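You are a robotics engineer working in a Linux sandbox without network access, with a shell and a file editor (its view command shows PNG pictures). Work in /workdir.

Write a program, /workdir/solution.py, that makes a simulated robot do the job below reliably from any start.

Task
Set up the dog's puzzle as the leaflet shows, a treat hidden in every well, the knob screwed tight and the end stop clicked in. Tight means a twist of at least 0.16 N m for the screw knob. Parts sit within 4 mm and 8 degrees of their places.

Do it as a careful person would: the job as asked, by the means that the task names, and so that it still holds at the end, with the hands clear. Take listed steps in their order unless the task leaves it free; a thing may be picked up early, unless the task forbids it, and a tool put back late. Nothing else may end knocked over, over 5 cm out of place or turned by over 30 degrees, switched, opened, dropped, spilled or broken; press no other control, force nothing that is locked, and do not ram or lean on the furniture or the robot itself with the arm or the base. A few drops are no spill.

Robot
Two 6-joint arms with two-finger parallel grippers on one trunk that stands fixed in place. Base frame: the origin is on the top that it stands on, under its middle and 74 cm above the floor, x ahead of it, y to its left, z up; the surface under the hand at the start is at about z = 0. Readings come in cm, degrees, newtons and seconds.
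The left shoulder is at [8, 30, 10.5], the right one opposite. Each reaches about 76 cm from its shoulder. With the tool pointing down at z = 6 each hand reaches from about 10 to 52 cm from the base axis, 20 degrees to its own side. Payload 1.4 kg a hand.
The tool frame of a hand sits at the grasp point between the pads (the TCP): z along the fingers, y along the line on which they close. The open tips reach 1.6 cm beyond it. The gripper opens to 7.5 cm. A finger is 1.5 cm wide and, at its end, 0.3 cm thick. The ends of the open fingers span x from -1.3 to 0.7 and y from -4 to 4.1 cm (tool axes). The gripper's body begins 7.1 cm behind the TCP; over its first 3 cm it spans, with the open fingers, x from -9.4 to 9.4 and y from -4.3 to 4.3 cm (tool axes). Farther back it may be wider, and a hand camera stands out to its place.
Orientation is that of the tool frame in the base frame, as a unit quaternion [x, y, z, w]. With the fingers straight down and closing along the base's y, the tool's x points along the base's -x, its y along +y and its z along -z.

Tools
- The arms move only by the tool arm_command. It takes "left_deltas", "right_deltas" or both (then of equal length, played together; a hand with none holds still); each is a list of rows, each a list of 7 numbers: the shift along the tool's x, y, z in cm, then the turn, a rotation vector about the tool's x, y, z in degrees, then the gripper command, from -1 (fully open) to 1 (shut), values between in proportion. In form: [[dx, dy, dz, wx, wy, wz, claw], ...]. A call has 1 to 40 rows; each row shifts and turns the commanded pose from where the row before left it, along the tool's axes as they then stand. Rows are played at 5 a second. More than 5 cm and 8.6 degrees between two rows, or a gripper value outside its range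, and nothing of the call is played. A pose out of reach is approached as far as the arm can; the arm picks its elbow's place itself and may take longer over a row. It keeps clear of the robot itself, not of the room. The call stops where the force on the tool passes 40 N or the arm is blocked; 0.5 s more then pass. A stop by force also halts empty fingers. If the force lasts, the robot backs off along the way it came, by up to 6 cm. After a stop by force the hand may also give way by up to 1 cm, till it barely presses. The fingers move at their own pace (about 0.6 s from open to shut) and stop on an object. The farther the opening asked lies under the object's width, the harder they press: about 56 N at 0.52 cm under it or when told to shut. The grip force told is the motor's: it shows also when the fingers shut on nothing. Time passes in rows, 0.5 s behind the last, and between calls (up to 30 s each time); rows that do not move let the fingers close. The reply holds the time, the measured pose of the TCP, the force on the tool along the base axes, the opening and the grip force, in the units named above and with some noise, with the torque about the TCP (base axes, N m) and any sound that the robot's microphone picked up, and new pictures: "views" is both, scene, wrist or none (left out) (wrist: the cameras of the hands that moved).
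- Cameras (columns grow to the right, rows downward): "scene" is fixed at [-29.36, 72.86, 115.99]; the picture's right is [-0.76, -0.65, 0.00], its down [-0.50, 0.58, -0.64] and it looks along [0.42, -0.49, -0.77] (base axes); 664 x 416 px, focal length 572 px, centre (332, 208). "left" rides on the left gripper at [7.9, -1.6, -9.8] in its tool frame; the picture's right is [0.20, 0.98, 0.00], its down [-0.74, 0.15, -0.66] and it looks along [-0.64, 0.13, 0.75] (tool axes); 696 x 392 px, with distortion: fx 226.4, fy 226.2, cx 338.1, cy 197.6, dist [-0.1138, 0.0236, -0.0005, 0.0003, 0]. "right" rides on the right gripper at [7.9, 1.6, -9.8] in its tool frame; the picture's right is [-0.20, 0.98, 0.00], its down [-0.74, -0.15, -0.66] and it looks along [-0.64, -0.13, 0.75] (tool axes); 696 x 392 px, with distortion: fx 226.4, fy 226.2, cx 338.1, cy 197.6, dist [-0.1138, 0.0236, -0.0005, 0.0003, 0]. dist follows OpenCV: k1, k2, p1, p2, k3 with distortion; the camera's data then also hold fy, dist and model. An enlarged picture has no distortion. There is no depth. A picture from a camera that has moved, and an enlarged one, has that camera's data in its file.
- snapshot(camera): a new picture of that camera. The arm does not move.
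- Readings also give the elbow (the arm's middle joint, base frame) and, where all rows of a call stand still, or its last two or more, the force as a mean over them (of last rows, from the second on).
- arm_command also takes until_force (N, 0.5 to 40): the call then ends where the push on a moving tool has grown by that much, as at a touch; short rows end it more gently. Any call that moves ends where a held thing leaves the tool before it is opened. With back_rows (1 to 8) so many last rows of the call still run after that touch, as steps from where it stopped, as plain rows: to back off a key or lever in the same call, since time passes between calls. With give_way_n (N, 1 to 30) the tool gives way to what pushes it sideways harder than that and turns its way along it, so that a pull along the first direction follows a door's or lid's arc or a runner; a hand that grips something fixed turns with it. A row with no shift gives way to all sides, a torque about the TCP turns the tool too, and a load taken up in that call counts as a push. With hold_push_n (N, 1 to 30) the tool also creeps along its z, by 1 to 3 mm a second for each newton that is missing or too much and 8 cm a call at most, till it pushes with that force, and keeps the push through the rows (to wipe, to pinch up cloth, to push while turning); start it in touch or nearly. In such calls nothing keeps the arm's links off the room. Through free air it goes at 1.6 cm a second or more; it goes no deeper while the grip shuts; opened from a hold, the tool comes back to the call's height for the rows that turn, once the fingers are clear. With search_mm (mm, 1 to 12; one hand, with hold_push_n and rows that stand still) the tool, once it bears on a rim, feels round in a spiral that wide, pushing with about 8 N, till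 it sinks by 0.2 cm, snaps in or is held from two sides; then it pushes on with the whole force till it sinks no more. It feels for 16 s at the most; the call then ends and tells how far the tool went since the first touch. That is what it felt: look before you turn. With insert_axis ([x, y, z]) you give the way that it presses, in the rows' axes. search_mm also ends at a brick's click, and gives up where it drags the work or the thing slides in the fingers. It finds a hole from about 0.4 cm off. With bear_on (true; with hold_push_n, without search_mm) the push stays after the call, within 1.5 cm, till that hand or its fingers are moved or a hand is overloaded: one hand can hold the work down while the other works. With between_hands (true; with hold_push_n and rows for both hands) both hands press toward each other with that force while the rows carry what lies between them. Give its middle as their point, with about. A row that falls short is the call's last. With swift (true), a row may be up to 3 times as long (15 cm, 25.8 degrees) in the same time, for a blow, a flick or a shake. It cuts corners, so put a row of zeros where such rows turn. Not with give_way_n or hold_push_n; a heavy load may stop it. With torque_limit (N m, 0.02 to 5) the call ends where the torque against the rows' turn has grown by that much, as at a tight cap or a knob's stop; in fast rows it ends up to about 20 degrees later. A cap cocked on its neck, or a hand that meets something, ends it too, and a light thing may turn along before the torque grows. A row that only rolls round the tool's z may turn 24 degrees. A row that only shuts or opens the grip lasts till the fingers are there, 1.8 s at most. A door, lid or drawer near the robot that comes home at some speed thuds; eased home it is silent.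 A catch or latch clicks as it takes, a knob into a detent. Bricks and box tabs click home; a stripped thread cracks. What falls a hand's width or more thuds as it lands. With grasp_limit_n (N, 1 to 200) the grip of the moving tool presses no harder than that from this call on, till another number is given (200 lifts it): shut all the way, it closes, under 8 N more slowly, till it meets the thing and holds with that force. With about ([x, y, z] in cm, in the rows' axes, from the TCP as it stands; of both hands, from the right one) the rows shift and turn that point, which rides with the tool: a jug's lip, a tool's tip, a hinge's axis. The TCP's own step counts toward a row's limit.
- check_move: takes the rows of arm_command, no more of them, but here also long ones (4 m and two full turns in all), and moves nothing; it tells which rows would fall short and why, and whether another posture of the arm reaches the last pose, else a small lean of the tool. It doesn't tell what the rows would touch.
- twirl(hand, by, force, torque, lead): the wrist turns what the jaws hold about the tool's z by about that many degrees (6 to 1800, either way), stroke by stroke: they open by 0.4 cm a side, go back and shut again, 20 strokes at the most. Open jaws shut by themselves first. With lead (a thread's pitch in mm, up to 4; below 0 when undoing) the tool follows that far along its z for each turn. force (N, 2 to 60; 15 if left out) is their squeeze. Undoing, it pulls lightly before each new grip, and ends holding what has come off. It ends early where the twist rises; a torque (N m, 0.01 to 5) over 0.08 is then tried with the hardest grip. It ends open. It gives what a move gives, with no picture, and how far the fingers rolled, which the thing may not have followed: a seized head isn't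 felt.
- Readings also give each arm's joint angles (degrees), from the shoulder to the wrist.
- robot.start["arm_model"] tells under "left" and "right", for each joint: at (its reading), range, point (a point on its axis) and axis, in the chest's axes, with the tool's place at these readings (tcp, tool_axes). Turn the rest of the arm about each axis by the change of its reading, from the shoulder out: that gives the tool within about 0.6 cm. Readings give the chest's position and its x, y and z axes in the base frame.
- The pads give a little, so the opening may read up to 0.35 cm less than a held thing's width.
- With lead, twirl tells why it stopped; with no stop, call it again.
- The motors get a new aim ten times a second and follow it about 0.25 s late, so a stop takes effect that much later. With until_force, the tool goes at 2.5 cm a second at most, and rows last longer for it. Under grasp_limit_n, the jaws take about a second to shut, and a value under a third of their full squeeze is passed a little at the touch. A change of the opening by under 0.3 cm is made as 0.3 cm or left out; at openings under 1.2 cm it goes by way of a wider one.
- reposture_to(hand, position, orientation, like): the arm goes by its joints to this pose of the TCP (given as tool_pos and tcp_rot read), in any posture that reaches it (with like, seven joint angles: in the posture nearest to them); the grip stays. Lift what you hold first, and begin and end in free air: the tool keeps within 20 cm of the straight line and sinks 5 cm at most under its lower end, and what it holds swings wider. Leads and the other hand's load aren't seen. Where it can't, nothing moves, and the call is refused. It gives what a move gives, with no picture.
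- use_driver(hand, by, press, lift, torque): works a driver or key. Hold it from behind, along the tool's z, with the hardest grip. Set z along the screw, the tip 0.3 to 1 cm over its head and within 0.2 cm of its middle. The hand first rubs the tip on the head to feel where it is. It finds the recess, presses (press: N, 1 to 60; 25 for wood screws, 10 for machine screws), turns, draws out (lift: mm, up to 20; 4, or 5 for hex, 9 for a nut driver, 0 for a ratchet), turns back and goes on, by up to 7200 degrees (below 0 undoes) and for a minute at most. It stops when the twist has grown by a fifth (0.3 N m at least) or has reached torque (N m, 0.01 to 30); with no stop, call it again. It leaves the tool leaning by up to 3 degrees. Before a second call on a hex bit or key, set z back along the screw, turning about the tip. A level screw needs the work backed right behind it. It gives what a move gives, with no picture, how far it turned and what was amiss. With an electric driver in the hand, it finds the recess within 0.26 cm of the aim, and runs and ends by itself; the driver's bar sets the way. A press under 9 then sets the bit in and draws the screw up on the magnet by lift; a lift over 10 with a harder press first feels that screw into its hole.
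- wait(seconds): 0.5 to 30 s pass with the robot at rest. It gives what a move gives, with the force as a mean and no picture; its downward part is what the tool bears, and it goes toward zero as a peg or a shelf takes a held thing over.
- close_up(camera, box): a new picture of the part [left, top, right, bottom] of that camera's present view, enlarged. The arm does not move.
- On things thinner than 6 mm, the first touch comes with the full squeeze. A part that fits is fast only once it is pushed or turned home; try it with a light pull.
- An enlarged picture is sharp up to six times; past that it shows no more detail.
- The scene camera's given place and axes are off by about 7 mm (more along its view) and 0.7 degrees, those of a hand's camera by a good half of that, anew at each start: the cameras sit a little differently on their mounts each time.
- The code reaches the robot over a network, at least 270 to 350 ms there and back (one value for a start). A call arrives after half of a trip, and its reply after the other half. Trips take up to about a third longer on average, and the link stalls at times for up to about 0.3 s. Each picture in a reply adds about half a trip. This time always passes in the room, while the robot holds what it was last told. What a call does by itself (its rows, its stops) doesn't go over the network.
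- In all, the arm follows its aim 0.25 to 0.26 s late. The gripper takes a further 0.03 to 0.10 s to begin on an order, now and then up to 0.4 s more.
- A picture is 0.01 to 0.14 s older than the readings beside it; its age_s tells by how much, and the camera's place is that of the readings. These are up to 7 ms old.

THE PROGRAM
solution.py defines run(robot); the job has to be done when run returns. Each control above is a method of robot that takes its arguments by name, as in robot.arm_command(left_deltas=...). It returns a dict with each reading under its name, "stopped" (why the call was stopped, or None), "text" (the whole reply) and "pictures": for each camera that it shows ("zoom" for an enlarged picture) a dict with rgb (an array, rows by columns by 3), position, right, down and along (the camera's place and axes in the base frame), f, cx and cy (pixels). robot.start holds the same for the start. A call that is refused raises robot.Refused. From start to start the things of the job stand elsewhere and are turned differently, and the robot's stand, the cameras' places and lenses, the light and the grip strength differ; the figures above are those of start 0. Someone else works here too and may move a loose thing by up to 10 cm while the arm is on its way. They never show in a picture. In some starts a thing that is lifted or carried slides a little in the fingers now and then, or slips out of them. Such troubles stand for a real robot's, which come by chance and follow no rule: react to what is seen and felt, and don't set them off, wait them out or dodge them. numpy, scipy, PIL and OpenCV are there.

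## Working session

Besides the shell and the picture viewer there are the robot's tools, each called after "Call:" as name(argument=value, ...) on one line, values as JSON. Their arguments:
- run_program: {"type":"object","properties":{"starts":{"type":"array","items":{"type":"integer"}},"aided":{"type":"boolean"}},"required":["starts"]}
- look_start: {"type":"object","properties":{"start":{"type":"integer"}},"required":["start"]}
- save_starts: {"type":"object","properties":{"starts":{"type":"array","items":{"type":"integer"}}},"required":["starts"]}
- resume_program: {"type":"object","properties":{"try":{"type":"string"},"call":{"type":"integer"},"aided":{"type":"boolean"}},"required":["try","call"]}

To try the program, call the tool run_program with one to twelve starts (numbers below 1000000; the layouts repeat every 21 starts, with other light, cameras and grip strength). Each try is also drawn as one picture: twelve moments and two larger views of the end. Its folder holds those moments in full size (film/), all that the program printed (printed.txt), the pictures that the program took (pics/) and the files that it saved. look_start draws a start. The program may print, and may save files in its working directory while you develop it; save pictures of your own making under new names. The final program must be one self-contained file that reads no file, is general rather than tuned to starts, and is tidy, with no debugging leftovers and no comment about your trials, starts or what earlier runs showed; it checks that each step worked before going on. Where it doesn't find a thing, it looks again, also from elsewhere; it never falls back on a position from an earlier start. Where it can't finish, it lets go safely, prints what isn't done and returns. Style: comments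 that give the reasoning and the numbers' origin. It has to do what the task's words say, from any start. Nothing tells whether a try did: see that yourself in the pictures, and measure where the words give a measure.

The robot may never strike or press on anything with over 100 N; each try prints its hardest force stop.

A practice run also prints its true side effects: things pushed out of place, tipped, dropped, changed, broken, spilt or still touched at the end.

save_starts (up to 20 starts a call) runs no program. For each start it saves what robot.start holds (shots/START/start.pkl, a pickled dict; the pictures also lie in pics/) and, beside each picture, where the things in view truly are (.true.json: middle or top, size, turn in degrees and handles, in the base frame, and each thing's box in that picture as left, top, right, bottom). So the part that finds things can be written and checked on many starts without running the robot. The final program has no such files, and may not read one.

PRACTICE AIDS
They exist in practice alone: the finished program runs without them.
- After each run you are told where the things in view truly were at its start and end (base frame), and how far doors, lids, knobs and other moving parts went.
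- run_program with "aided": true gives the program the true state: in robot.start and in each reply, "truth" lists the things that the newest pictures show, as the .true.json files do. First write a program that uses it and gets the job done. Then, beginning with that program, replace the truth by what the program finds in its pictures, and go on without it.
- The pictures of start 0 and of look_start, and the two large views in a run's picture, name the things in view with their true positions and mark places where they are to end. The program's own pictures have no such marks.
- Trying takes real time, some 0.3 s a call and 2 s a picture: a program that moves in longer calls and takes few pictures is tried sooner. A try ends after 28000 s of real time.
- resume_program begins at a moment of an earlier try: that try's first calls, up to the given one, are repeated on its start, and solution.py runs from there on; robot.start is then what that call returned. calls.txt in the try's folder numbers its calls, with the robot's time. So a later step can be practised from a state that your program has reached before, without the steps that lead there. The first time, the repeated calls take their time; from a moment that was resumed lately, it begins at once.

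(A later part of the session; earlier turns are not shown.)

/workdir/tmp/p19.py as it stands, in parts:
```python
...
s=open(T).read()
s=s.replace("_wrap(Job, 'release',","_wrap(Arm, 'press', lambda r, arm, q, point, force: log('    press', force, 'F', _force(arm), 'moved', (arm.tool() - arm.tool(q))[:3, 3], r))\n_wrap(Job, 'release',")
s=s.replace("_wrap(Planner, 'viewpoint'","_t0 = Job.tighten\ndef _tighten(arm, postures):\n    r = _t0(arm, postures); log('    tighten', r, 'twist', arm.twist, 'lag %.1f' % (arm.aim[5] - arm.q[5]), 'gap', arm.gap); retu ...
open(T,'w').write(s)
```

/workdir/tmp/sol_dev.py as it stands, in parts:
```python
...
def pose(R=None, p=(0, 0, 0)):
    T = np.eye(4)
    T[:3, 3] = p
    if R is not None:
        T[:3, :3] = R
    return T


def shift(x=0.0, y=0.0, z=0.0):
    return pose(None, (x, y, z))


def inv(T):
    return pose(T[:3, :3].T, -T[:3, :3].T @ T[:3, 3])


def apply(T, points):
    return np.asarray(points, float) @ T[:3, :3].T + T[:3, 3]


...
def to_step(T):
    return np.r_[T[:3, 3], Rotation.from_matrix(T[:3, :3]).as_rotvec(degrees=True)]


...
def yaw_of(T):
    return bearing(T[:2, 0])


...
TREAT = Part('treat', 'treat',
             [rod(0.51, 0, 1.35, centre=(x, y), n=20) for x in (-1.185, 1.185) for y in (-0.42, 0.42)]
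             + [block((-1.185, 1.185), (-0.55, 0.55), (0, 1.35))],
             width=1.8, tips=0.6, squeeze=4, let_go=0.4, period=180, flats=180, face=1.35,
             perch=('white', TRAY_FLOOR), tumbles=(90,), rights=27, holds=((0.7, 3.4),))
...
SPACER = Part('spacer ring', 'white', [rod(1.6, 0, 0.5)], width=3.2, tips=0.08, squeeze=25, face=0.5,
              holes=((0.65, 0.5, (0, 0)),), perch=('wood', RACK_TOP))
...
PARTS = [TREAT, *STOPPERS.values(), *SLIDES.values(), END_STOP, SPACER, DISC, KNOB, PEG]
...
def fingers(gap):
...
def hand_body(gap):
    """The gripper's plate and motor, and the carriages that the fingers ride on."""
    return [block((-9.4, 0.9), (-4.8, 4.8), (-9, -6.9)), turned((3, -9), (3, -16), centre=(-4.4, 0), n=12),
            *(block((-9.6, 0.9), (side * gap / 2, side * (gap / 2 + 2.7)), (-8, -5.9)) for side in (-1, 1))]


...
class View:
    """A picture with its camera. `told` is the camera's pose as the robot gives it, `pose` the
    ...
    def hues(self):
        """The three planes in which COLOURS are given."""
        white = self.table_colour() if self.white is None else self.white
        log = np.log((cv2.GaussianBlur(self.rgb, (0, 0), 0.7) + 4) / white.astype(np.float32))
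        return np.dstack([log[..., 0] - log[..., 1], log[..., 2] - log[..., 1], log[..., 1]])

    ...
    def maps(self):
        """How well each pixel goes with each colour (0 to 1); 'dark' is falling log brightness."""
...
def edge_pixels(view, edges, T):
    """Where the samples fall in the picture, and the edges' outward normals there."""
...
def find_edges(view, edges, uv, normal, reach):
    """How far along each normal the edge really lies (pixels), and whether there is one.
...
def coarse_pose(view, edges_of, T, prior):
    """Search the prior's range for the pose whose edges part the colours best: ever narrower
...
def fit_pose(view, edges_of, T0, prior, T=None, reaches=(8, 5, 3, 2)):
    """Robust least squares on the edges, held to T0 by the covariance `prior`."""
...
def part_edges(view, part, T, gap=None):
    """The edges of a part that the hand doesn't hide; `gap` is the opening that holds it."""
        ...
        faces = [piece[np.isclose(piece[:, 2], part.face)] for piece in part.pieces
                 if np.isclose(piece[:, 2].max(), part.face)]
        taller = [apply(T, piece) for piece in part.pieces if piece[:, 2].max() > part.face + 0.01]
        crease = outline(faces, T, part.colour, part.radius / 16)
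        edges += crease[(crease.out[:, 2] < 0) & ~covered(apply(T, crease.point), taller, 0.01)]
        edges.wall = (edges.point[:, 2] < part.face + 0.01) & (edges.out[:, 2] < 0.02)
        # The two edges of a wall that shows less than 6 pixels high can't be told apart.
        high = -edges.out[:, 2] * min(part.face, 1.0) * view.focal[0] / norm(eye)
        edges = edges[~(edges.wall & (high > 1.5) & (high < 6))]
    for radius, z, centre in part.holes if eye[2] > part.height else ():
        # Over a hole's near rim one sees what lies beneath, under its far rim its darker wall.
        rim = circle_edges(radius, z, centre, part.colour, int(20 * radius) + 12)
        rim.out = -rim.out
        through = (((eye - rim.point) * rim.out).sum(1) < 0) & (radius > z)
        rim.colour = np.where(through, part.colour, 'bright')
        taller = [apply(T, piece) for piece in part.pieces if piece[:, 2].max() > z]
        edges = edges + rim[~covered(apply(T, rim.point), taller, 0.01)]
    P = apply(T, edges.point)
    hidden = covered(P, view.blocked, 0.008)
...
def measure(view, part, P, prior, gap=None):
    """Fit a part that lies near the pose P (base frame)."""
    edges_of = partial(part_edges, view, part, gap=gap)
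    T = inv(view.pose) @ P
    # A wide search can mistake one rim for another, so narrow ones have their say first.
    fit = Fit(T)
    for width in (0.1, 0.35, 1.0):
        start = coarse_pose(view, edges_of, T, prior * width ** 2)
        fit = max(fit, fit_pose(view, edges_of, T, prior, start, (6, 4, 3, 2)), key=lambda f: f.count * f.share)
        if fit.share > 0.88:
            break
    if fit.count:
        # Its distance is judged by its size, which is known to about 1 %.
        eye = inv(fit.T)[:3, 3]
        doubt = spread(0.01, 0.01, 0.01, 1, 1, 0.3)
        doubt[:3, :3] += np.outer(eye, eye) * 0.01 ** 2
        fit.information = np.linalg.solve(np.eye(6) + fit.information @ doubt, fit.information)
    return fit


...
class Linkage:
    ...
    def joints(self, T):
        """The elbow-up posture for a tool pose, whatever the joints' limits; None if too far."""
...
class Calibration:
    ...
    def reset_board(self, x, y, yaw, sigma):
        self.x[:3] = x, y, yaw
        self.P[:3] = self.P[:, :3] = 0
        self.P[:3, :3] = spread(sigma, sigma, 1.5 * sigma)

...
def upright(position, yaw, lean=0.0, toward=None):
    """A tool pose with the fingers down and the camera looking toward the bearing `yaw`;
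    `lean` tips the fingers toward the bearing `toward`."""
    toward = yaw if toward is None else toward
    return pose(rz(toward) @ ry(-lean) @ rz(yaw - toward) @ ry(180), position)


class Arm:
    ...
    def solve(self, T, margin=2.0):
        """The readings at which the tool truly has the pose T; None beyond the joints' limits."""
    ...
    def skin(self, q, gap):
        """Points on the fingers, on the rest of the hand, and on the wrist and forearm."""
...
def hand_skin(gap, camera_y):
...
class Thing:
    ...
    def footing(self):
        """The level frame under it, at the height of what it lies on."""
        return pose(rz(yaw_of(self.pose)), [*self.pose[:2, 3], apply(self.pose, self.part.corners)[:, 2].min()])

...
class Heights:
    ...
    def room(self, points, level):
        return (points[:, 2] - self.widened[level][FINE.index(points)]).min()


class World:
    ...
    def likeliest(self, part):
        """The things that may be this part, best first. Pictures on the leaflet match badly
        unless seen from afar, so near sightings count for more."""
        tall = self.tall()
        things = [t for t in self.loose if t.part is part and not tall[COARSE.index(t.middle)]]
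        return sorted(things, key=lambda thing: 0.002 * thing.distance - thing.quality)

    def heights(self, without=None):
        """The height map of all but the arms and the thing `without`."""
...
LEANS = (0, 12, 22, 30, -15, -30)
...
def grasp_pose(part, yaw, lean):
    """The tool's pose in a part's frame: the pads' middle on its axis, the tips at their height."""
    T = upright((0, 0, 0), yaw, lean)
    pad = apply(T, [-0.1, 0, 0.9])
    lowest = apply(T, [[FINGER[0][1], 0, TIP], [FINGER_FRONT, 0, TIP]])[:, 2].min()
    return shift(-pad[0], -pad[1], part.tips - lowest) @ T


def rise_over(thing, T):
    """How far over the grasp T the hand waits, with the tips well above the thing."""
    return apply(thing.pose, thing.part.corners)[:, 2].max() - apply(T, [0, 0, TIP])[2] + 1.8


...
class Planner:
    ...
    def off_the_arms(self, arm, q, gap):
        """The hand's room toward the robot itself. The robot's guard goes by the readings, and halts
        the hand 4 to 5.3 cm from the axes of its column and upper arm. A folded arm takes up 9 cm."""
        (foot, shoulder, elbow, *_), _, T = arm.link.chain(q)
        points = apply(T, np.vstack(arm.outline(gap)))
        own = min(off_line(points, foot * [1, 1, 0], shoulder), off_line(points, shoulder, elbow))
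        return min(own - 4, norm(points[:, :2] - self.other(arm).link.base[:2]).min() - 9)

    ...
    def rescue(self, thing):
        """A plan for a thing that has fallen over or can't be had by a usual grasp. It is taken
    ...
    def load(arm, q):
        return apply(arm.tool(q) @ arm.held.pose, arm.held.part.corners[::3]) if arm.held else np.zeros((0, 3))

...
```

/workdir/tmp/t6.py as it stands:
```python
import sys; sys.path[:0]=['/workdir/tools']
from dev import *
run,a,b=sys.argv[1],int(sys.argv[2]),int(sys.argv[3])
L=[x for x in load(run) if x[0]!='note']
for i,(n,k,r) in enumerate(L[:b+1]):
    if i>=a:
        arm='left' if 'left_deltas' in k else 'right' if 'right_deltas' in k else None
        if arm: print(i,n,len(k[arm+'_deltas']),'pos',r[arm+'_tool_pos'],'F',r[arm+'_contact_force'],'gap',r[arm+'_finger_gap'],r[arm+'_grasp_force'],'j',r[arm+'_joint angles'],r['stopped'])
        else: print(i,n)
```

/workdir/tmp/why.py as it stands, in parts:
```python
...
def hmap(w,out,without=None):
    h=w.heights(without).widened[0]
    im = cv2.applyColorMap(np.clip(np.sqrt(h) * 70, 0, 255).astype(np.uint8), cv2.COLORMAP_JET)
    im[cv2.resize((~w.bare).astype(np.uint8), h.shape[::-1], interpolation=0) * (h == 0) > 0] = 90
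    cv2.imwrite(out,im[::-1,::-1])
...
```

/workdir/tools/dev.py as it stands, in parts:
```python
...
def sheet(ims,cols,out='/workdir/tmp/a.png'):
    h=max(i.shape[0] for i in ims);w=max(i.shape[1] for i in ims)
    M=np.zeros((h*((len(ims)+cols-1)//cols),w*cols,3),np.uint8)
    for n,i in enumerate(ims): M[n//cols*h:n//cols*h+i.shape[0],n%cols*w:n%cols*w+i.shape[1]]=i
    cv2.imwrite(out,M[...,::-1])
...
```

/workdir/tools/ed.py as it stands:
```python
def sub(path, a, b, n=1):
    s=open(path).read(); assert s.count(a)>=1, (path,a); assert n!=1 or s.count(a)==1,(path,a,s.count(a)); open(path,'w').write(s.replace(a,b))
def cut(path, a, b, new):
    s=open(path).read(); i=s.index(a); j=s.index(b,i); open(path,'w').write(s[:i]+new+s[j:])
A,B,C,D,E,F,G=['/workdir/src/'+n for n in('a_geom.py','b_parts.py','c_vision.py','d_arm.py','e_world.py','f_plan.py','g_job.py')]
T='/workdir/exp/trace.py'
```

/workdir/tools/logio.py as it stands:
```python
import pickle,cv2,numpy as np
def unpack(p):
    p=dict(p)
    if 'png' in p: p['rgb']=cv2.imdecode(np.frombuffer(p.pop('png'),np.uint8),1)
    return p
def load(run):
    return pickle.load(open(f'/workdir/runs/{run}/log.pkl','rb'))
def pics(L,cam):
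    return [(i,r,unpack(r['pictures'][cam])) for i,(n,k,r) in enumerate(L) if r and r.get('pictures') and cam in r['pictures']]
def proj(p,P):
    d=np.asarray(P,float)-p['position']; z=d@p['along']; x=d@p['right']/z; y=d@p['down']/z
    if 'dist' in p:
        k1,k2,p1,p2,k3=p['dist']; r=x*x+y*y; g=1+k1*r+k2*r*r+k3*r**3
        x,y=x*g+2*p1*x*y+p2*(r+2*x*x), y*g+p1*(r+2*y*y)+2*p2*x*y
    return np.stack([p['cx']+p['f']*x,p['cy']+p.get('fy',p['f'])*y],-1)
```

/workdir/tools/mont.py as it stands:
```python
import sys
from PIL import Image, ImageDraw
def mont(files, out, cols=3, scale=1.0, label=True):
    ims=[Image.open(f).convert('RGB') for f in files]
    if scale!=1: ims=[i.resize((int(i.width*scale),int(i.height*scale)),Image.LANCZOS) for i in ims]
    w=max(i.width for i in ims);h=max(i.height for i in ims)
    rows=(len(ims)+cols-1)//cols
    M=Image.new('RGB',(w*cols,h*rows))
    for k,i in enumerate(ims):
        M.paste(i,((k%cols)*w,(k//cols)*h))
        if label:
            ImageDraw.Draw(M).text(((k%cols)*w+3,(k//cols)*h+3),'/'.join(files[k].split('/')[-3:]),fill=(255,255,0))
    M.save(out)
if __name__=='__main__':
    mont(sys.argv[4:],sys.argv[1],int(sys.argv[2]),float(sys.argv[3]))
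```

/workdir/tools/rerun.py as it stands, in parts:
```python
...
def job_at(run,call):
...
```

```bash
cd /workdir && cat tmp/t8.py; for s in 0 3 4 7 8 9 12 13; do echo "== $s"; python3 tmp/t8.py 019_start$s 2>&1 | cut -c1-420 | head -14; done
```

```text
import sys,glob,re; sys.path[:0]=['/workdir/tools']
from dev import *
import types
np.set_printoptions(precision=1,suppress=True,linewidth=200)
for run in sys.argv[1:]:
    L=[x for x in load(run) if x[0]!='note']
    fix=lambda r:dict(r,pictures={k:unpack(p) for k,p in (r.get('pictures') or {}).items()})
    st=fix(L[0][2]); W=World(); R=types.SimpleNamespace(start=st); A={n:Arm(R,n,W.calibration) for n in ('left','right')}
    ok=[]
    for i,(n,k,r) in enumerate(L):
        for name,a in A.items():
            if name+'_deltas' in k:
                r=dict(r,pictures={}); a.take(r); tips,body,links=a.skin(a.q,a.gap); P=np.vstack([tips,body]); d=norm(P[:,:2]-a.link.base[:2])
                m=[l for l in r['text'].split('\n') if 'out of reach' in l]
                if m: print(run,i,len(k[name+'_deltas']),a.q,'%.2f'%d.min(),P[d.argmin()],m[0][52:190])
                elif d.min()<7.5: ok.append((round(d.min(),2),round(P[d.argmin()][2],1),round(a.q[5])))
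    print(run,'ok',[tuple(map(float,o)) for o in sorted(set(ok))[:8]])
== 0
019_start0 ok [(5.03, 20.3, 1.0)]
== 3
019_start3 355 7 [  4.3 -24.9 136.8  54.3   3.7   8.6] 5.71 [ 11.3 -27.8  15.9] m can: row 4 (row 4: the arm would meet the robot's body; short by 0.3 cm and 1.0 degrees)
019_start3 356 5 [  4.3 -24.9 136.8  54.3   3.7   8.6] 5.71 [ 11.3 -27.7  15.9] m can: row 1 (row 1: the arm would meet the robot's body; short by 0.8 cm and 2.0 degrees)
019_start3 357 4 [  4.3 -24.9 136.8  54.3   3.7   8.6] 5.71 [ 11.3 -27.7  15.9] m can: row 1 (row 1: the arm would meet the robot's body; short by 1.0 cm and 2.0 degrees)
019_start3 358 4 [  4.3 -24.9 136.8  54.3   3.7   8.6] 5.71 [ 11.3 -27.7  15.9] m can: row 1 (row 1: the arm would meet the robot's body; short by 0.8 cm and 2.0 degrees)
019_start3 359 4 [  4.3 -24.9 136.8  54.3   3.7   8.6] 5.71 [ 11.3 -27.7  15.9] m can: row 1 (row 1: the arm would meet the robot's body; short by 0.6 cm and 1.0 degrees)
019_start3 ok [(5.6, 17.1, 8.0), (5.69, 16.0, 8.0), (5.7, 17.2, 8.0), (5.74, 15.9, 8.0), (5.76, 17.2, 8.0), (5.79, 17.2, 9.0), (5.79, 19.1, 9.0), (5.85, 15.7, -21.0)]
== 4
019_start4 ok [(5.53, 19.5, 48.0), (5.82, 16.0, 27.0), (5.87, 16.2, 27.0), (5.88, 16.1, 27.0), (5.88, 19.5, 27.0), (5.93, 16.1, 27.0), (5.94, 16.1, 27.0), (6.01, 16.2, 27.0)]
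== 7
019_start7 ok []
== 8
019_start8 ok [(7.21, 20.5, -11.0), (7.3, 21.3, -11.0), (7.31, 20.8, -3.0), (7.36, 19.0, -12.0), (7.37, 17.8, -11.0), (7.38, 17.8, -11.0), (7.4, 17.8, -11.0), (7.42, 18.9, -11.0)]
== 9
019_start9 ok []
== 12
019_start12 421 12 [ -9.9 -39.8 145.4  50.9 -18.7 -41.3] 7.17 [  9.7 -36.2  12.3] m can: row 4 (row 4: the arm would meet the robot's body; short by 0.4 cm and 1.0 degrees)
019_start12 422 7 [-10.  -39.9 145.5  50.9 -18.8 -41.3] 7.16 [  9.7 -36.2  12.3] m can: row 1 (row 1: the arm would meet the robot's body; short by 1.0 cm and 2.0 degrees)
019_start12 423 6 [-10.  -39.9 145.5  50.9 -18.8 -41.3] 7.16 [  9.7 -36.2  12.3] m can: row 1 (row 1: the arm would meet the robot's body; short by 0.9 cm and 2.0 degrees)
019_start12 424 6 [-10.  -39.9 145.5  50.9 -18.8 -41.3] 7.16 [  9.7 -36.2  12.3] m can: row 1 (row 1: the arm would meet the robot's body; short by 0.9 cm and 2.0 degrees)
019_start12 425 5 [-10.  -39.9 145.5  50.9 -18.8 -41.3] 7.16 [  9.7 -36.2  12.3] m can: row 1 (row 1: the arm would meet the robot's body; short by 0.8 cm and 2.0 degrees)
019_start12 427 20 [-74.1 -44.  155.8  16.7 -13.5 -12.6] 8.84 [  8.9 -38.4   7.4] m can: row 18 (row 18: the arm would meet the robot's body; short by 1.4 cm and 0.0 degrees)
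019_start12 429 4 [-73.7 -43.9 156.   16.4 -13.1 -12.3] 8.86 [  8.9 -38.4   7.3] m can: row 2 (row 2: the arm would meet the robot's body; short by 1.5 cm and 4.0 degrees)
019_start12 430 4 [-73.5 -44.  156.2  16.4 -12.6 -11.9] 8.77 [  9.  -38.3   7.3] m can: row 2 (row 2: the arm would meet the robot's body; short by 0.9 cm and 3.0 degrees)
019_start12 431 4 [-73.5 -44.6 156.5  16.3 -12.2 -12.6] 8.76 [  8.8 -38.3   7.2] m can: row 2 (row 2: the arm would meet the robot's body; short by 1.0 cm and 3.0 degrees)
019_start12 432 4 [-73.8 -44.4 156.3  16.9 -11.7 -13.1] 8.64 [  8.6 -38.2   7.2] m can: row 2 (row 2: the arm would meet the robot's body; short by 0.9 cm and 2.0 degrees)
019_start12 433 16 [-73.1 -44.3 156.3  17.4 -12.2 -11.7] 8.47 [  9.  -37.9   7.3] m can: row 5 (row 5: the arm would meet the robot's body; short by 0.3 cm and 1.0 degrees)
019_start12 ok [(2.28, 20.3, 2.0), (2.29, 19.9, 2.0), (2.42, 20.1, 2.0), (2.43, 19.9, 1.0), (2.45, 19.9, 2.0), (2.58, 20.1, 2.0), (2.59, 20.1, 2.0), (2.77, 23.8, 2.0)]
== 13
019_start13 ok [(2.36, 20.1, -2.0), (2.37, 20.1, -2.0), (5.52, 23.9, -2.0), (5.61, 23.9, -2.0), (5.62, 24.0, -2.0), (5.91, 23.9, -2.0), (5.92, 23.8, -2.0), (5.92, 23.9, -2.0)]
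```

```bash
cd /workdir && grep -n "^\[3[234][0-9] " runs/019_start12/dbg.txt | grep -v "update\|blend" | cut -c1-200; python3 tmp/t6.py 019_start12 340 346 | cut -c1-200; python3 - <<'EOF'
import sys; sys.path[:0]=['/workdir/tools']
from dev import *
L=[x for x in load('019_start12') if x[0]!='note']
print({k:v for k,v in L[421][2].items() if k not in('pictures','truth')})
EOF
```

```text
369:[320 690]     see_board None
370:[321 690]     measure #42 orange slide 111/117 step [ 0.    0.09 -0.02  0.1  -0.02  0.97] z -0.04 vs truth (array([-1.16,  0.17, -0.04]), -0.0, 0)
371:[321 690]     measure #43 orange slide 87/118 step [-0.47 -0.4  -1.3  -0.02 -0.08  1.08] z -1.32 vs truth (array([-0.64,  0.62, -1.32]), -89.9, 0)
373:[321 690]   plan orange slide [41.1 23.2 -0. ] tilt 0 ('left', 'cost 3.4 lean -0') (array([11.5,  0. ]), 0)
374:[323 696]     align [-0.06 -0.03 -0.11]
375:[325 700]     grip (0, 35) gap 1.67 force 31.3
376:[328 707]     see_board None
377:[328 707]     measure #44 orange slide 82/101 step [-0.04 -0.03  0.08 -4.    1.63 -0.35] z 1.46 vs truth (array([-0.97,  0.14,  0.16]), -0.6, 0)
379:[329 709]     align [-0.22  0.02 -0.05]
380:[330 711]     sink to -0.20 got 0.14 off [-0.16 -0.15] F [-1. -1.  3.] gap 1.67
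381:[330 711]     release at [-15.33 -16.06   0.14] [-1. -1.  3.]
382:[332 714]     grip (2.57,) gap 2.57 force 0.0
383:[333 716]   plan orange slide [11.3 -0.1  0.2] tilt 0 ('right', 'cost 0.6 lean -0') None
385:[337 733]     measure #45 orange slide 96/142 step [ 0.01  0.05 -0.16  0.02 -0.02  0.27] z -0.01 vs truth (array([-1.07,  0.02, -0.01]), 0.0, 0)
386:[337 733]     measure #46 orange slide 64/92 step [ 0.43 -0.43 -0.79 -0.03 -0.14  0.44] z -0.63 vs truth (array([-0.78,  0.5 , -0.63]), -89.8, 0)
388:[337 733]   plan orange slide [11.6  0.4 -0.5] tilt 0 ('right', 'cost 0.6 lean -0') None
390:[340 737]     measure #47 orange slide 74/92 step [ 0.2  -0.2  -0.69  0.01 -0.07 -0.02] z -1.24 vs truth (array([-0.66,  0.72, -1.24]), -89.9, 0)
391:[340 737]     measure #48 orange slide 108/139 step [ 0.48  0.36  0.55  0.06  0.05 -0.03] z 0.00 vs truth (array([-1.13, -0.02,  0.  ]), 0.1, 0)
393:[340 737]   plan orange slide [11.7  0.5 -1.1] tilt 0 ('right', 'cost 0.6 lean -0') None
394:[342 743]     align [-0.03 -0.07 -0.03]
395:[343 744]     SAID {'stopped': 'stopped in row 5 (right hand): the force on the tool passed its limit at 40 N (the readings are from after the stop); the commanded pose is now the measured one', '
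396:[343 744]     FOLLOW {} tool [-16.03 -15.71   2.57] [-0.  1.  0.] stopped in row 5 (right hand): the force on the tool passed its limit at 40 N (the readings are from after the stop); the commande
397:[343 744] SETBACK stopped in row 5 (right hand): the force on the tool passed its limit at 40 N (the readings are from after the stop); the commanded pose is now the measured one
398:[343 744]   recover right 3.53 None
399:[345 747]     grip (4.529999999999999,) gap 4.53 force 0.0
400:[346 749]   plan orange slide [11.7  0.5 -1.1] tilt 0 ('right', 'cost 0.8 lean 0') None
402:[349 753]     measure #49 orange slide 120/142 step [-0.24  0.67 -0.1  -0.12  0.01  0.05] z -1.19 vs truth (array([-1.05,  0.31, -1.19]), -89.9, 0)
403:[349 753]     measure #50 orange slide 94/95 step [0.75 0.45 1.05 0.01 0.04 0.  ] z -0.04 vs truth (array([-1.06,  0.09, -0.04]), 0.1, 0)
405:[349 753]   plan orange slide [11.1 -0.1 -0. ] tilt 0 ('right', 'cost 0.4 lean 0') None
340 close_up
341 arm_command 2 pos [12.48, 1.56, 4.64] F [0.1, 0.2, 1.5] gap 3.53 0.1 j [80.7, 20.4, 0.0, 98.2, 59.1, 92.0, -9.1] None
342 arm_command 2 pos [12.41, 1.67, 4.61] F [0.3, -3.9, -0.6] gap 3.53 0.1 j [80.8, 20.4, 0.0, 98.2, 59.0, 91.9, -9.0] None
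343 arm_command 5 pos [12.38, 1.86, 2.9] F [-0.4, 0.7, 0.1] gap 3.53 0.1 j [80.9, 21.7, 0.0, 100.5, 55.1, 91.9, -8.9] stopped in row 5 (right hand): the force on the tool passed its limit at 40 N (the
344 arm_command 2 pos [12.38, 1.87, 2.9] F [-0.3, 0.1, -0.5] gap 3.53 0.0 j [80.9, 21.7, 0.0, 100.5, 55.1, 91.9, -8.9] None
345 arm_command 2 pos [12.43, 1.86, 2.91] F [0.9, 1.1, 0.6] gap 4.53 0.0 j [80.9, 21.7, 0.0, 100.5, 55.1, 92.1, -8.9] None
346 arm_command 5 pos [12.49, 1.58, 7.68] F [-0.3, -0.6, -2.7] gap 4.53 0.0 j [80.7, 19.2, 0.0, 92.9, 65.8, 92.1, -9.2] None
{'stopped': None, 'text': "time: 926.5\nleft_tool_pos: [5.94, 53.96, 15.31]\nleft_tcp_rot: [0.707, -0.707, -0.006, 0.007]\nleft_contact_force: [1.3, 2.2, 0.9]\nleft_torque: [-0.01, 0.03, -0.02]\nleft_finger_gap: 3.56\nleft_grasp_force: 0.0\nleft_joint angles: [-89.5, 2.8, 0.0, 95.3, 81.9, 91.1, 0.5]\nleft_elbow: [6.0, 33.3, 36.9]\nright_tool_pos: [23.09, -30.35, 6.58]\nright_tcp_rot: [-0.293, 0.921, 0.057, 0.25]\nright_contact_force: [-1.1, 1.7, 6.4]\nright_torque: [0.04, 0.08, 0.0]\nright_finger_gap: 1.67\nright_grasp_force: 39.9\nright_joint angles: [-9.9, -39.8, 0.0, 145.4, 50.9, 71.3, -41.2]\nright_elbow: [-8.7, -27.41, 30.79]\nright hand out of reach, approached as far as the arm can: row 4 (row 4: the arm would meet the robot's body; short by 0.4 cm and 1.0 degrees)\nright joints allow a turn about the tool's z of: [0.0, -70.0]\nchest position: [0.02, 0.0, 10.51]\nchest axes: [[1.0, 0.0, 0.0001], [0.0, 1.0, -0.0001], [-0.0001, 0.0001, 1.0]]\nstops so far: 1, the hardest at 40 N", 'time': 926.5, 'left_tool_pos': [5.94, 53.96, 15.31], 'left_tcp_rot': [0.707, -0.707, -0.006, 0.007], 'left_contact_force': [1.3, 2.2, 0.9], 'left_torque': [-0.01, 0.03, -0.02], 'left_finger_gap': 3.56, 'left_grasp_force': 0.0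, 'left_joint angles': [-89.5, 2.8, 0.0, 95.3, 81.9, 91.1, 0.5], 'left_elbow': [6.0, 33.3, 36.9], 'right_tool_pos': [23.09, -30.35, 6.58], 'right_tcp_rot': [-0.293, 0.921, 0.057, 0.25], 'right_contact_force': [-1.1, 1.7, 6.4], 'right_torque': [0.04, 0.08, 0.0], 'right_finger_gap': 1.67, 'right_grasp_force': 39.9, 'right_joint angles': [-9.9, -39.8, 0.0, 145.4, 50.9, 71.3, -41.2], 'right_elbow': [-8.7, -27.41, 30.79], 'right hand out of reach, approached as far as the arm can': "row 4 (row 4: the arm would meet the robot's body; short by 0.4 cm and 1.0 degrees)", "right joints allow a turn about the tool's z of": [0.0, -70.0], 'chest position': [0.02, 0.0, 10.51], 'chest axes': [[1.0, 0.0, 0.0001], [0.0, 1.0, -0.0001], [-0.0001, 0.0001, 1.0]], 'stops so far': '1, the hardest at 40 N'}
```

```bash
cd /workdir && cp -r src /tmp/src_run019; cat tmp/why.py; grep -h "SETBACK" runs/019_start{0,4,8,9,3}/dbg.txt | sed 's/^\[[0-9 ]*\]//' | sort | uniq -c; (python3 tools/rerun.py 019_start13 181 &); python3 tools/rerun.py 019_start3 401; sleep 5; ls tmp/job_019*
```

```text
import sys; sys.path.insert(0,'/workdir/tools')
from rerun import *
import collections
def why(pl,arm,T,gap,heights,rise,spare=3):
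    q=arm.solve(T,spare)
    if q is None: return 'reach'
    if arm.solve(shift(z=rise)@T,spare) is None: return 'reach_high'
    tips,body,links=arm.skin(q,gap)
    d=pl.off_the_arms(arm,np.vstack([tips,body]))
    if d<0.3*spare+.5: return 'column'
    if tips[:, 2].min() < TOP and pl.world.on_board(T[:3, 3]): tips[:, 2] = np.maximum(tips[:, 2], LIP_TOP)
    if heights.room(tips,0)<=-.05: return 'tips'
    if heights.room(body,1)<=.8: return 'body'
    if heights.room(links,1)<=.8: return 'links'
    return 'ok'
def table(pl,part,P,heights,rise=None):
    gap, rise = (part.width + 0.8, rise) if rise else (part.width + SLACK, part.height - part.tips + 1.8)
    for arm in pl.arms:
        c=collections.Counter(why(pl,arm,P@grasp_pose(part,y,l),gap,heights,rise) for l in LEANS for y in YAWS if y%(part.flats or 1)==0)
        print('     ',arm.name,dict(c))
def hmap(w,out,without=None):
    h=w.heights(without).widened[0]
    im = cv2.applyColorMap(np.clip(np.sqrt(h) * 70, 0, 255).astype(np.uint8), cv2.COLORMAP_JET)
    im[cv2.resize((~w.bare).astype(np.uint8), h.shape[::-1], interpolation=0) * (h == 0) > 0] = 90
    cv2.imwrite(out,im[::-1,::-1])
if __name__=='__main__':
  for run,call in (('015_start13',160),('015_start4',114),('015_start7',199),('015_start9',190)):
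    job=job_at(run,call); w=job.world; pl=job.planner
    goal=next(g for g in GOALS if g not in job.done)
    print('==',run,goal.name,'board',w.calibration.x[:3])
    poses,rise=pl.stations(goal); print('  place',poses[0][:3,3]); table(pl,goal.part,poses[0],w.heights(),rise)
    for t in w.likeliest(goal.part):
        print('  thing',t.pose[:3,3],round(yaw_of(t.pose)),'q%.2f d%.0f'%(t.quality,t.distance)); table(pl,goal.part,t.pose,w.heights(t))
    hmap(w,'/workdir/tmp/m_%s.png'%run)
      1  SETBACK it doesn't click
      1  SETBACK it doesn't show in the fingers
      3  SETBACK it isn't what it seemed
      1  SETBACK it isn't where it was
      1  SETBACK no hand can take it to its place
      1  SETBACK spacer ring: there is no room to put it down
     12  SETBACK there is no room to put it down
ended Stop() 182
ended Stop() 402
tmp/job_019_start13_181.pkl
tmp/job_019_start3_401.pkl
```

```bash
cd /workdir && python3 tools/mont.py tmp/a.png 2 1 runs/019_start12/dbg/0{45,46,47,48,49,50}.jpg
```

```text
(no output)
```

View /workdir/tmp/a.png

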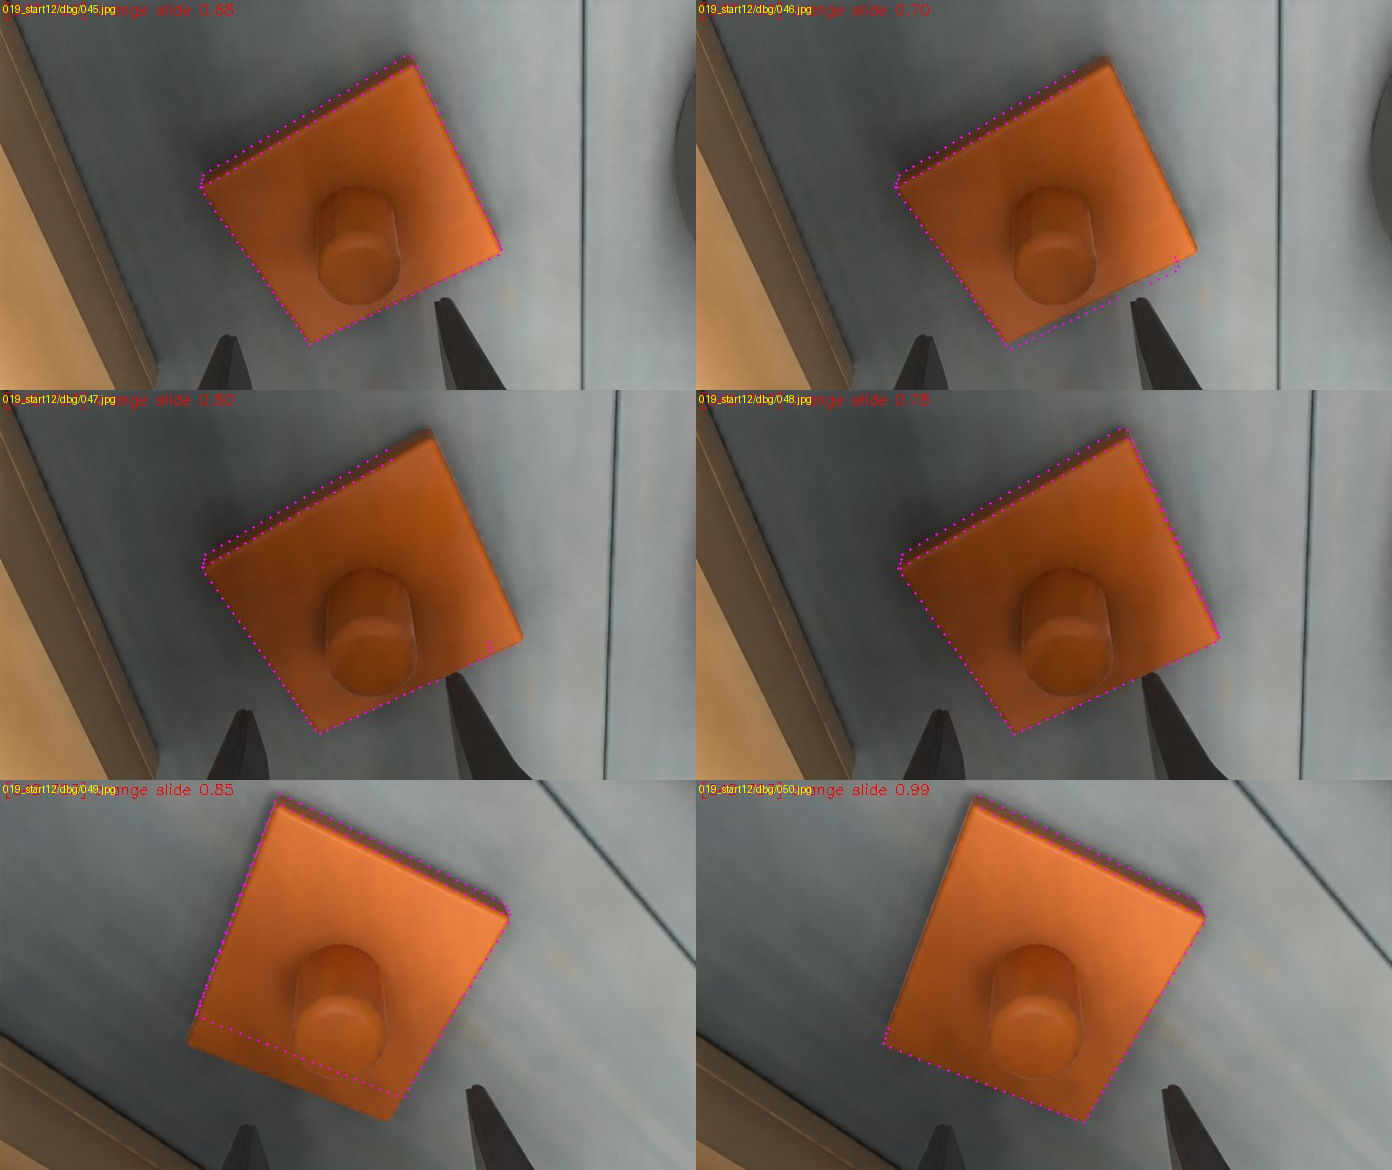

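```bash
cd /workdir && cat > tmp/t22.py <<'EOF'
import sys; sys.path[:0]=['/workdir/tools']
from dev import *
def measures(run):
    L=load(run); last=None
    for n,k,r in L:
        if n=='close_up': 
            last=r; 
        if n=='note' and k['tag']=='measure' and last:
            v=View(unpack(last['pictures']['zoom']),k['white']); v.pose=k['pose']; v.mount=k['mount']; v.gap=k['vgap']
            v.blocked=[apply(inv(v.mount),p) for p in fingers(v.gap)+hand_body(v.gap)]
            yield k,v,last
if __name__=='__main__':
  ims=[]
  for k,v,r in measures(sys.argv[1]):
    if k['n']==int(sys.argv[2]):
        part=PARTS[k['part']]; T=inv(v.pose)@k['P']
        for TT in (T,k['T']):
            e=part_edges(v,part,TT,k['gap']); uv,nn=edge_pixels(v,e,TT); off,good=find_edges(v,e,uv,nn,8)
            im=cv2.resize(v.rgb.astype(np.uint8),None,fx=2,fy=2)
            for u,n_,o,g in zip(uv,nn,off,good):
                cv2.circle(im,tuple(((u+.5)*2).astype(int)),1,(255,0,255),-1)
                if g: cv2.circle(im,tuple(((u+n_*o+.5)*2).astype(int)),1,(0,255,0),-1)
            c=uv.mean(0).astype(int)*2; ims.append(im[max(c[1]-200,0):c[1]+200,max(c[0]-200,0):c[0]+200])
        m=cv2.resize((v.maps[part.colour]*255).astype(np.uint8),None,fx=2,fy=2)[max(c[1]-200,0):c[1]+200,max(c[0]-200,0):c[0]+200]; ims.append(np.dstack([m]*3))
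        print(v.hues[int(c[1]/2)-30,int(c[0]/2)], v.hues[int(c[1]/2)+40,int(c[0]/2)],v.hues[int(c[1]/2),int(c[0]/2)+45])
        edges_of=partial(part_edges,v,part,gap=k['gap'])
        for width in (0,0.1,.35,1):
            st=coarse_pose(v,edges_of,T,k['prior']*width**2) if width else T
            f=fit_pose(v,edges_of,T,k['prior'],st,(6,4,3,2)); print(width,to_step(inv(T)@st),to_step(inv(T)@f.T),f.count,f.expected)
  sheet(ims,3)
EOF
python3 tmp/t22.py 019_start3 56
```

```text
[ 0.148 -0.12   0.012] [ 0.163 -0.127 -0.301] [ 0.171 -0.139 -0.304]
0 [0. 0. 0. 0. 0. 0.] [-0.084  0.007  0.068  0.026  0.764 -0.007] 79 124
0.1 [-0.1   -0.    -0.078  0.011 -1.063 -0.012] [ -0.098   0.019   0.346  -0.089 -11.188   0.003] 47 105
0.35 [-0.102 -0.008 -0.073  0.13  -1.898  0.154] [  0.021  -0.023  -0.002   0.173 -12.741  -0.029] 21 75
1 [-0.091 -0.014 -0.     0.731 -6.842  0.211] [ -0.001  -0.011   0.046   0.134 -14.829  -0.031] 23 79
```

View /workdir/tmp/a.png

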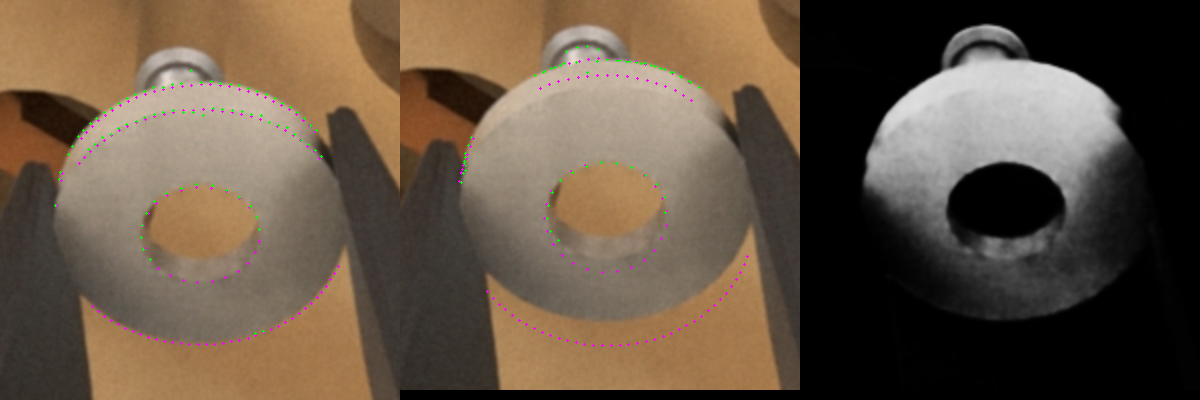

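```bash
cd /workdir && cat > tmp/bench_m.py <<'EOF'
# re-measures recorded close-ups with the present source
from t22 import *
import glob,collections,time
names=sys.argv[1].split(',') if len(sys.argv)>1 and sys.argv[1]!='all' else None
runs=sys.argv[2:] or sorted(p.split('/')[-1] for p in glob.glob('/workdir/runs/01[59]_*')+glob.glob('/workdir/runs/02*'))
for run in runs:
    for k,v,r in measures(run):
        part=PARTS[k['part']]
        if names and not any(n in part.name for n in names): continue
        if k['sunk']:
            W=World(); W.calibration.reset_board(*k['board'][:2,3],yaw_of(k['board']),.1); v.sunk=partial(W.sunk,v)
        f=measure(v,part,k['P'],k['prior'],k['gap'])
        d=to_step(inv(k['T'])@f.T); s=to_step(inv(k['P'])@v.pose@f.T)
        print(run,k['n'],part.name,'held' if k['gap'] else 'sunk' if k['sunk'] else 'free','%d/%d %.2f'%(f.count,f.expected,f.share),'step',s.round(2),'change',d.round(2) if np.abs(d[:3]).max()>.03 or np.abs(d[3:5]).max()>1 else '')
EOF
cd /workdir; PYTHONPATH=tmp:$PYTHONPATH python3 tmp/bench_m.py spacer > tmp/o1.txt; PYTHONPATH=tools:$PYTHONPATH python3 - <<'EOF'
from ed import *
sub(C,'''    for width in (0.1, 0.35, 1.0):
        start = coarse_pose(view, edges_of, T, prior * width ** 2)
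''','''    for width in (0, 0.1, 0.35, 1.0):
        start = coarse_pose(view, edges_of, T, prior * width ** 2) if width else T
''')
sub(C,'''        edges = edges[~(edges.wall & (high > 1.5) & (high < 6))]
''','''        edges = edges[~(edges.wall & (high > 1.5) & (high < 6))]
        edges.wall |= part is SPACER   # it is steel, and mirrors on all sides
''')
EOF
PYTHONPATH=tmp:$PYTHONPATH python3 tmp/bench_m.py spacer > tmp/o2.txt; paste -d'\n' <(cut -c1-110 tmp/o1.txt) <(cut -c1-170 tmp/o2.txt)
```

```text
015_start10 48 spacer ring free 164/164 1.00 step [-0.06  0.11  0.07 -0.01 -0.03 -0.  ] change 

015_start10 49 spacer ring free 166/166 1.00 step [-0.01  0.03  0.03  0.02 -0.01 -0.  ] change 

015_start10 50 spacer ring held 86/135 0.64 step [ 0.18 -0.32 -0.82  5.36  1.89 -0.  ] change 

015_start10 51 spacer ring sunk 124/130 0.95 step [ 0.03 -0.03  0.03  0.15  0.07 -0.  ] change 

015_start11 76 spacer ring free 176/177 0.99 step [-0.18  0.08  0.16 -0.06 -0.17  0.  ] change 

015_start11 77 spacer ring held 107/125 0.86 step [-0.13  0.06  0.08 -0.15  0.06 -0.  ] change 

015_start11 78 spacer ring sunk 125/133 0.94 step [ 0.04 -0.05  0.05 -0.01  0.04 -0.  ] change 

015_start2 48 spacer ring free 169/169 1.00 step [-0.02  0.   -0.04  0.05  0.04  0.  ] change 

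015_start2 49 spacer ring held 74/121 0.61 step [-0.02  0.01 -0.04 -0.06  0.49 -0.01] change 

015_start2 50 spacer ring sunk 121/128 0.95 step [ 0.01  0.06  0.01  0.12  0.1  -0.  ] change 

015_start8 54 spacer ring free 168/168 1.00 step [-0.17  0.03 -0.01 -0.04  0.04 -0.  ] change 

015_start8 55 spacer ring held 81/131 0.62 step [-0.02  0.02  0.01  0.14  0.42  0.  ] change 

015_start8 56 spacer ring sunk 111/131 0.85 step [-0.04 -0.02  0.02  0.11  0.05  0.  ] change 

019_start0 46 spacer ring free 177/177 1.00 step [-0.02 -0.02 -0.01  0.01 -0.04  0.  ] change 

019_start0 47 spacer ring held 100/132 0.76 step [-0.05 -0.03  0.01 -0.21  0.16  0.02] change 

019_start0 48 spacer ring sunk 130/137 0.95 step [ 0.07  0.01  0.01  0.1   0.11 -0.  ] change 

019_start3 55 spacer ring free 162/162 1.00 step [-0.08  0.02 -0.01  0.04  0.02 -0.  ] change 

019_start3 56 spacer ring held 47/105 0.45 step [ -0.1    0.02   0.35  -0.09 -11.19   0.  ] change 

019_start4 54 spacer ring free 174/174 1.00 step [-0.02  0.02 -0.02  0.03  0.16 -0.  ] change 

019_start4 55 spacer ring held 108/126 0.86 step [ 0.03  0.01  0.02  0.01  0.4  -0.01] change 

019_start4 56 spacer ring sunk 126/133 0.95 step [-0.04 -0.03  0.03 -0.   -0.07  0.  ] change 

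019_start8 54 spacer ring free 168/168 1.00 step [-0.19  0.02  0.   -0.05 -0.04 -0.  ] change 

019_start8 55 spacer ring held 79/131 0.60 step [ 0.02  0.02 -0.01 -0.06  0.21 -0.01] change 

019_start8 56 spacer ring sunk 123/128 0.96 step [ 0.01  0.03  0.02  0.11  0.02 -0.  ] change 

019_start9 48 spacer ring free 173/173 1.00 step [-0.18 -0.03 -0.    0.01 -0.03 -0.  ] change 

019_start9 49 spacer ring held 75/128 0.59 step [-0.03 -0.04  0.06  0.06  0.21 -0.03] change 

019_start9 50 spacer ring sunk 123/130 0.95 step [ 0.02 -0.05  0.03  0.18  0.13 -0.  ] change 
Traceback (most recent call last):
  File "/workdir/tmp/bench_m.py", line 12, in <module>
    f=measure(v,part,k['P'],k['prior'],k['gap'])
  File "/workdir/tmp/sol_dev.py", line 706, in measure
    fit = max(fit, fit_pose(view, edges_of, T, prior, start, (6, 4, 3, 2)), key=lambda f: f.count * f.share)
                   ~~~~~~~~^^^^^^^^^^^^^^^^^^^^^^^^^^^^^^^^^^^^^^^^^^^^^^^
  File "/workdir/tmp/sol_dev.py", line 585, in fit_pose
    edges = edges_of(T)
  File "/workdir/tmp/sol_dev.py", line 622, in part_edges
    edges.wall |= part is SPACER   # it is steel, and mirrors on all sides
    ^^^^^^^^^^^^^^^^^^^^^^^^^^^^
ValueError: output array is read-only
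```

```bash
cd /workdir; PYTHONPATH=tools:$PYTHONPATH python3 - <<'EOF'
from ed import *
sub(C,'''        edges.wall |= part is SPACER   # it is steel, and mirrors on all sides
''','''        edges.wall = edges.wall | (part is SPACER)   # it is steel, and mirrors on all sides
''')
EOF
PYTHONPATH=tmp:$PYTHONPATH python3 tmp/bench_m.py spacer | cut -c1-170
```

```text
015_start10 48 spacer ring free 164/164 1.00 step [-0.06  0.11  0.07 -0.01 -0.03 -0.  ] change 
015_start10 49 spacer ring free 166/166 1.00 step [-0.01  0.03  0.03  0.02 -0.01 -0.  ] change 
015_start10 50 spacer ring held 117/125 0.94 step [-0.04  0.04  0.06  0.3  -0.01 -0.02] change [-0.24  0.44  0.83 -5.05 -1.9  -0.01]
015_start10 51 spacer ring sunk 124/130 0.95 step [ 0.03 -0.03  0.03  0.15  0.06 -0.  ] change 
015_start11 76 spacer ring free 176/177 0.99 step [-0.18  0.08  0.16 -0.06 -0.17  0.  ] change 
015_start11 77 spacer ring held 111/125 0.89 step [-0.13  0.06  0.08 -0.14  0.07 -0.  ] change 
015_start11 78 spacer ring sunk 125/133 0.94 step [ 0.04 -0.05  0.05 -0.01  0.04 -0.  ] change 
015_start2 48 spacer ring free 169/169 1.00 step [-0.02  0.   -0.04  0.05  0.04  0.  ] change 
015_start2 49 spacer ring held 106/121 0.88 step [-0.02  0.01 -0.03  0.01  0.29 -0.02] change 
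015_start2 50 spacer ring sunk 124/128 0.97 step [ 0.01  0.06  0.01  0.12  0.1  -0.  ] change 
015_start8 54 spacer ring free 168/168 1.00 step [-0.17  0.03 -0.01 -0.04  0.04 -0.  ] change 
015_start8 55 spacer ring held 117/130 0.90 step [-0.    0.02 -0.01  0.03  0.28 -0.  ] change 
015_start8 56 spacer ring sunk 125/131 0.95 step [-0.04 -0.02  0.02  0.06  0.03  0.  ] change 
019_start0 46 spacer ring free 177/177 1.00 step [-0.02 -0.02 -0.01  0.01 -0.04  0.  ] change 
019_start0 47 spacer ring held 116/132 0.88 step [-0.04 -0.02  0.   -0.18  0.14  0.02] change 
019_start0 48 spacer ring sunk 130/137 0.95 step [ 0.07  0.01  0.01  0.1   0.11 -0.  ] change 
019_start3 55 spacer ring free 162/162 1.00 step [-0.08  0.02 -0.01  0.04  0.02 -0.  ] change 
019_start3 56 spacer ring held 113/124 0.91 step [-0.07  0.    0.05 -0.01  0.45 -0.01] change [-0.03 -0.02 -0.3   0.08 11.64 -0.01]
019_start4 54 spacer ring free 174/174 1.00 step [-0.02  0.02 -0.02  0.03  0.16 -0.  ] change 
019_start4 55 spacer ring held 118/126 0.94 step [ 0.04  0.01  0.02  0.03  0.38 -0.01] change 
019_start4 56 spacer ring sunk 126/133 0.95 step [-0.04 -0.03  0.03 -0.   -0.07  0.  ] change 
019_start8 54 spacer ring free 168/168 1.00 step [-0.19  0.02  0.   -0.05 -0.04 -0.  ] change 
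019_start8 55 spacer ring held 114/129 0.88 step [ 0.03  0.02 -0.02 -0.05  0.12 -0.  ] change 
019_start8 56 spacer ring sunk 123/128 0.96 step [ 0.01  0.03  0.02  0.11  0.02 -0.  ] change 
019_start9 48 spacer ring free 173/173 1.00 step [-0.18 -0.03 -0.    0.01 -0.03 -0.  ] change 
019_start9 49 spacer ring held 112/128 0.88 step [-0.   -0.04  0.03  0.23  0.24 -0.02] change [ 0.03  0.01 -0.03  0.17  0.03  0.01]
019_start9 50 spacer ring sunk 123/130 0.95 step [ 0.02 -0.05  0.03  0.18  0.13 -0.  ] change 
```

```bash
cd /workdir; (PYTHONPATH=tmp:$PYTHONPATH timeout 560 python3 tmp/bench_m.py all > tmp/o1.txt 2>&1 &); sleep 3; cat > tmp/t23.py <<'EOF'
import sys; sys.path.insert(0,'/workdir/tools')
from rerun import *
job=job_at('019_start13',181); w=job.world; pl=job.planner
t=w.likeliest(TREAT)[0]; print([(u.pose[:3,3],round(yaw_of(u.pose)),u.quality) for u in w.likeliest(TREAT)])
arm=job.arms[1]; h=w.heights(t)
def why(T,gap,rise):
    q=arm.solve(T,3)
    if q is None: return 'reach %s'%(arm.link.joints(T).round(0))
    hi=arm.solve(shift(z=rise)@T,3)
    if hi is None: return 'reach_high'
    tips,body,links=arm.skin(q,gap)
    return '%s room %.2f %.2f tips %.2f body %.2f links %.2f'%(q.round(0),pl.off_the_arms(arm,q,gap),pl.off_the_arms(arm,hi,gap),h.room(tips,0),h.room(body,1),h.room(links,1))
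for y in (0,180):
    for l in (*LEANS,-40,40): print(y,l,why(t.pose@grasp_pose(TREAT,y,l),3.6,2.55))
for side in (90,270):
    for lean in range(-35,50,7):
        T = upright(apply(t.pose, [0, 0, .7]), yaw_of(t.pose) + side, lean) @ shift(0.1, 0, -0.9); tips=hand_skin(3.8,0)[0]
        T = shift(z=max(t.footing[2, 3] + 0.25 - apply(T, tips)[:, 2].min(), 0)) @ T
        print(side,lean,why(T,5.2,rise_over(t,T)))
print(pl.rescue(t).cost)
from why import hmap
hmap(w,'/workdir/tmp/a.png',t)
EOF
PYTHONPATH=tmp:$PYTHONPATH python3 tmp/t23.py
```

```text
[(array([40.401, 17.591,  0.4  ]), 156, np.float64(0.705734604352387)), (array([ 14.945, -34.312,   0.4  ]), 12, 0.55)]Traceback (most recent call last):
  File "/workdir/tmp/t23.py", line 14, in <module>
    for l in (*LEANS,-40,40): print(y,l,why(t.pose@grasp_pose(TREAT,y,l),3.6,2.55))
                                        ~~~^^^^^^^^^^^^^^^^^^^^^^^^^^^^^^^^^^^^^^^
  File "/workdir/tmp/t23.py", line 8, in why
    if q is None: return 'reach %s'%(arm.link.joints(T).round(0))
                                     ^^^^^^^^^^^^^^^^^^^^^^^^
AttributeError: 'NoneType' object has no attribute 'round'
```

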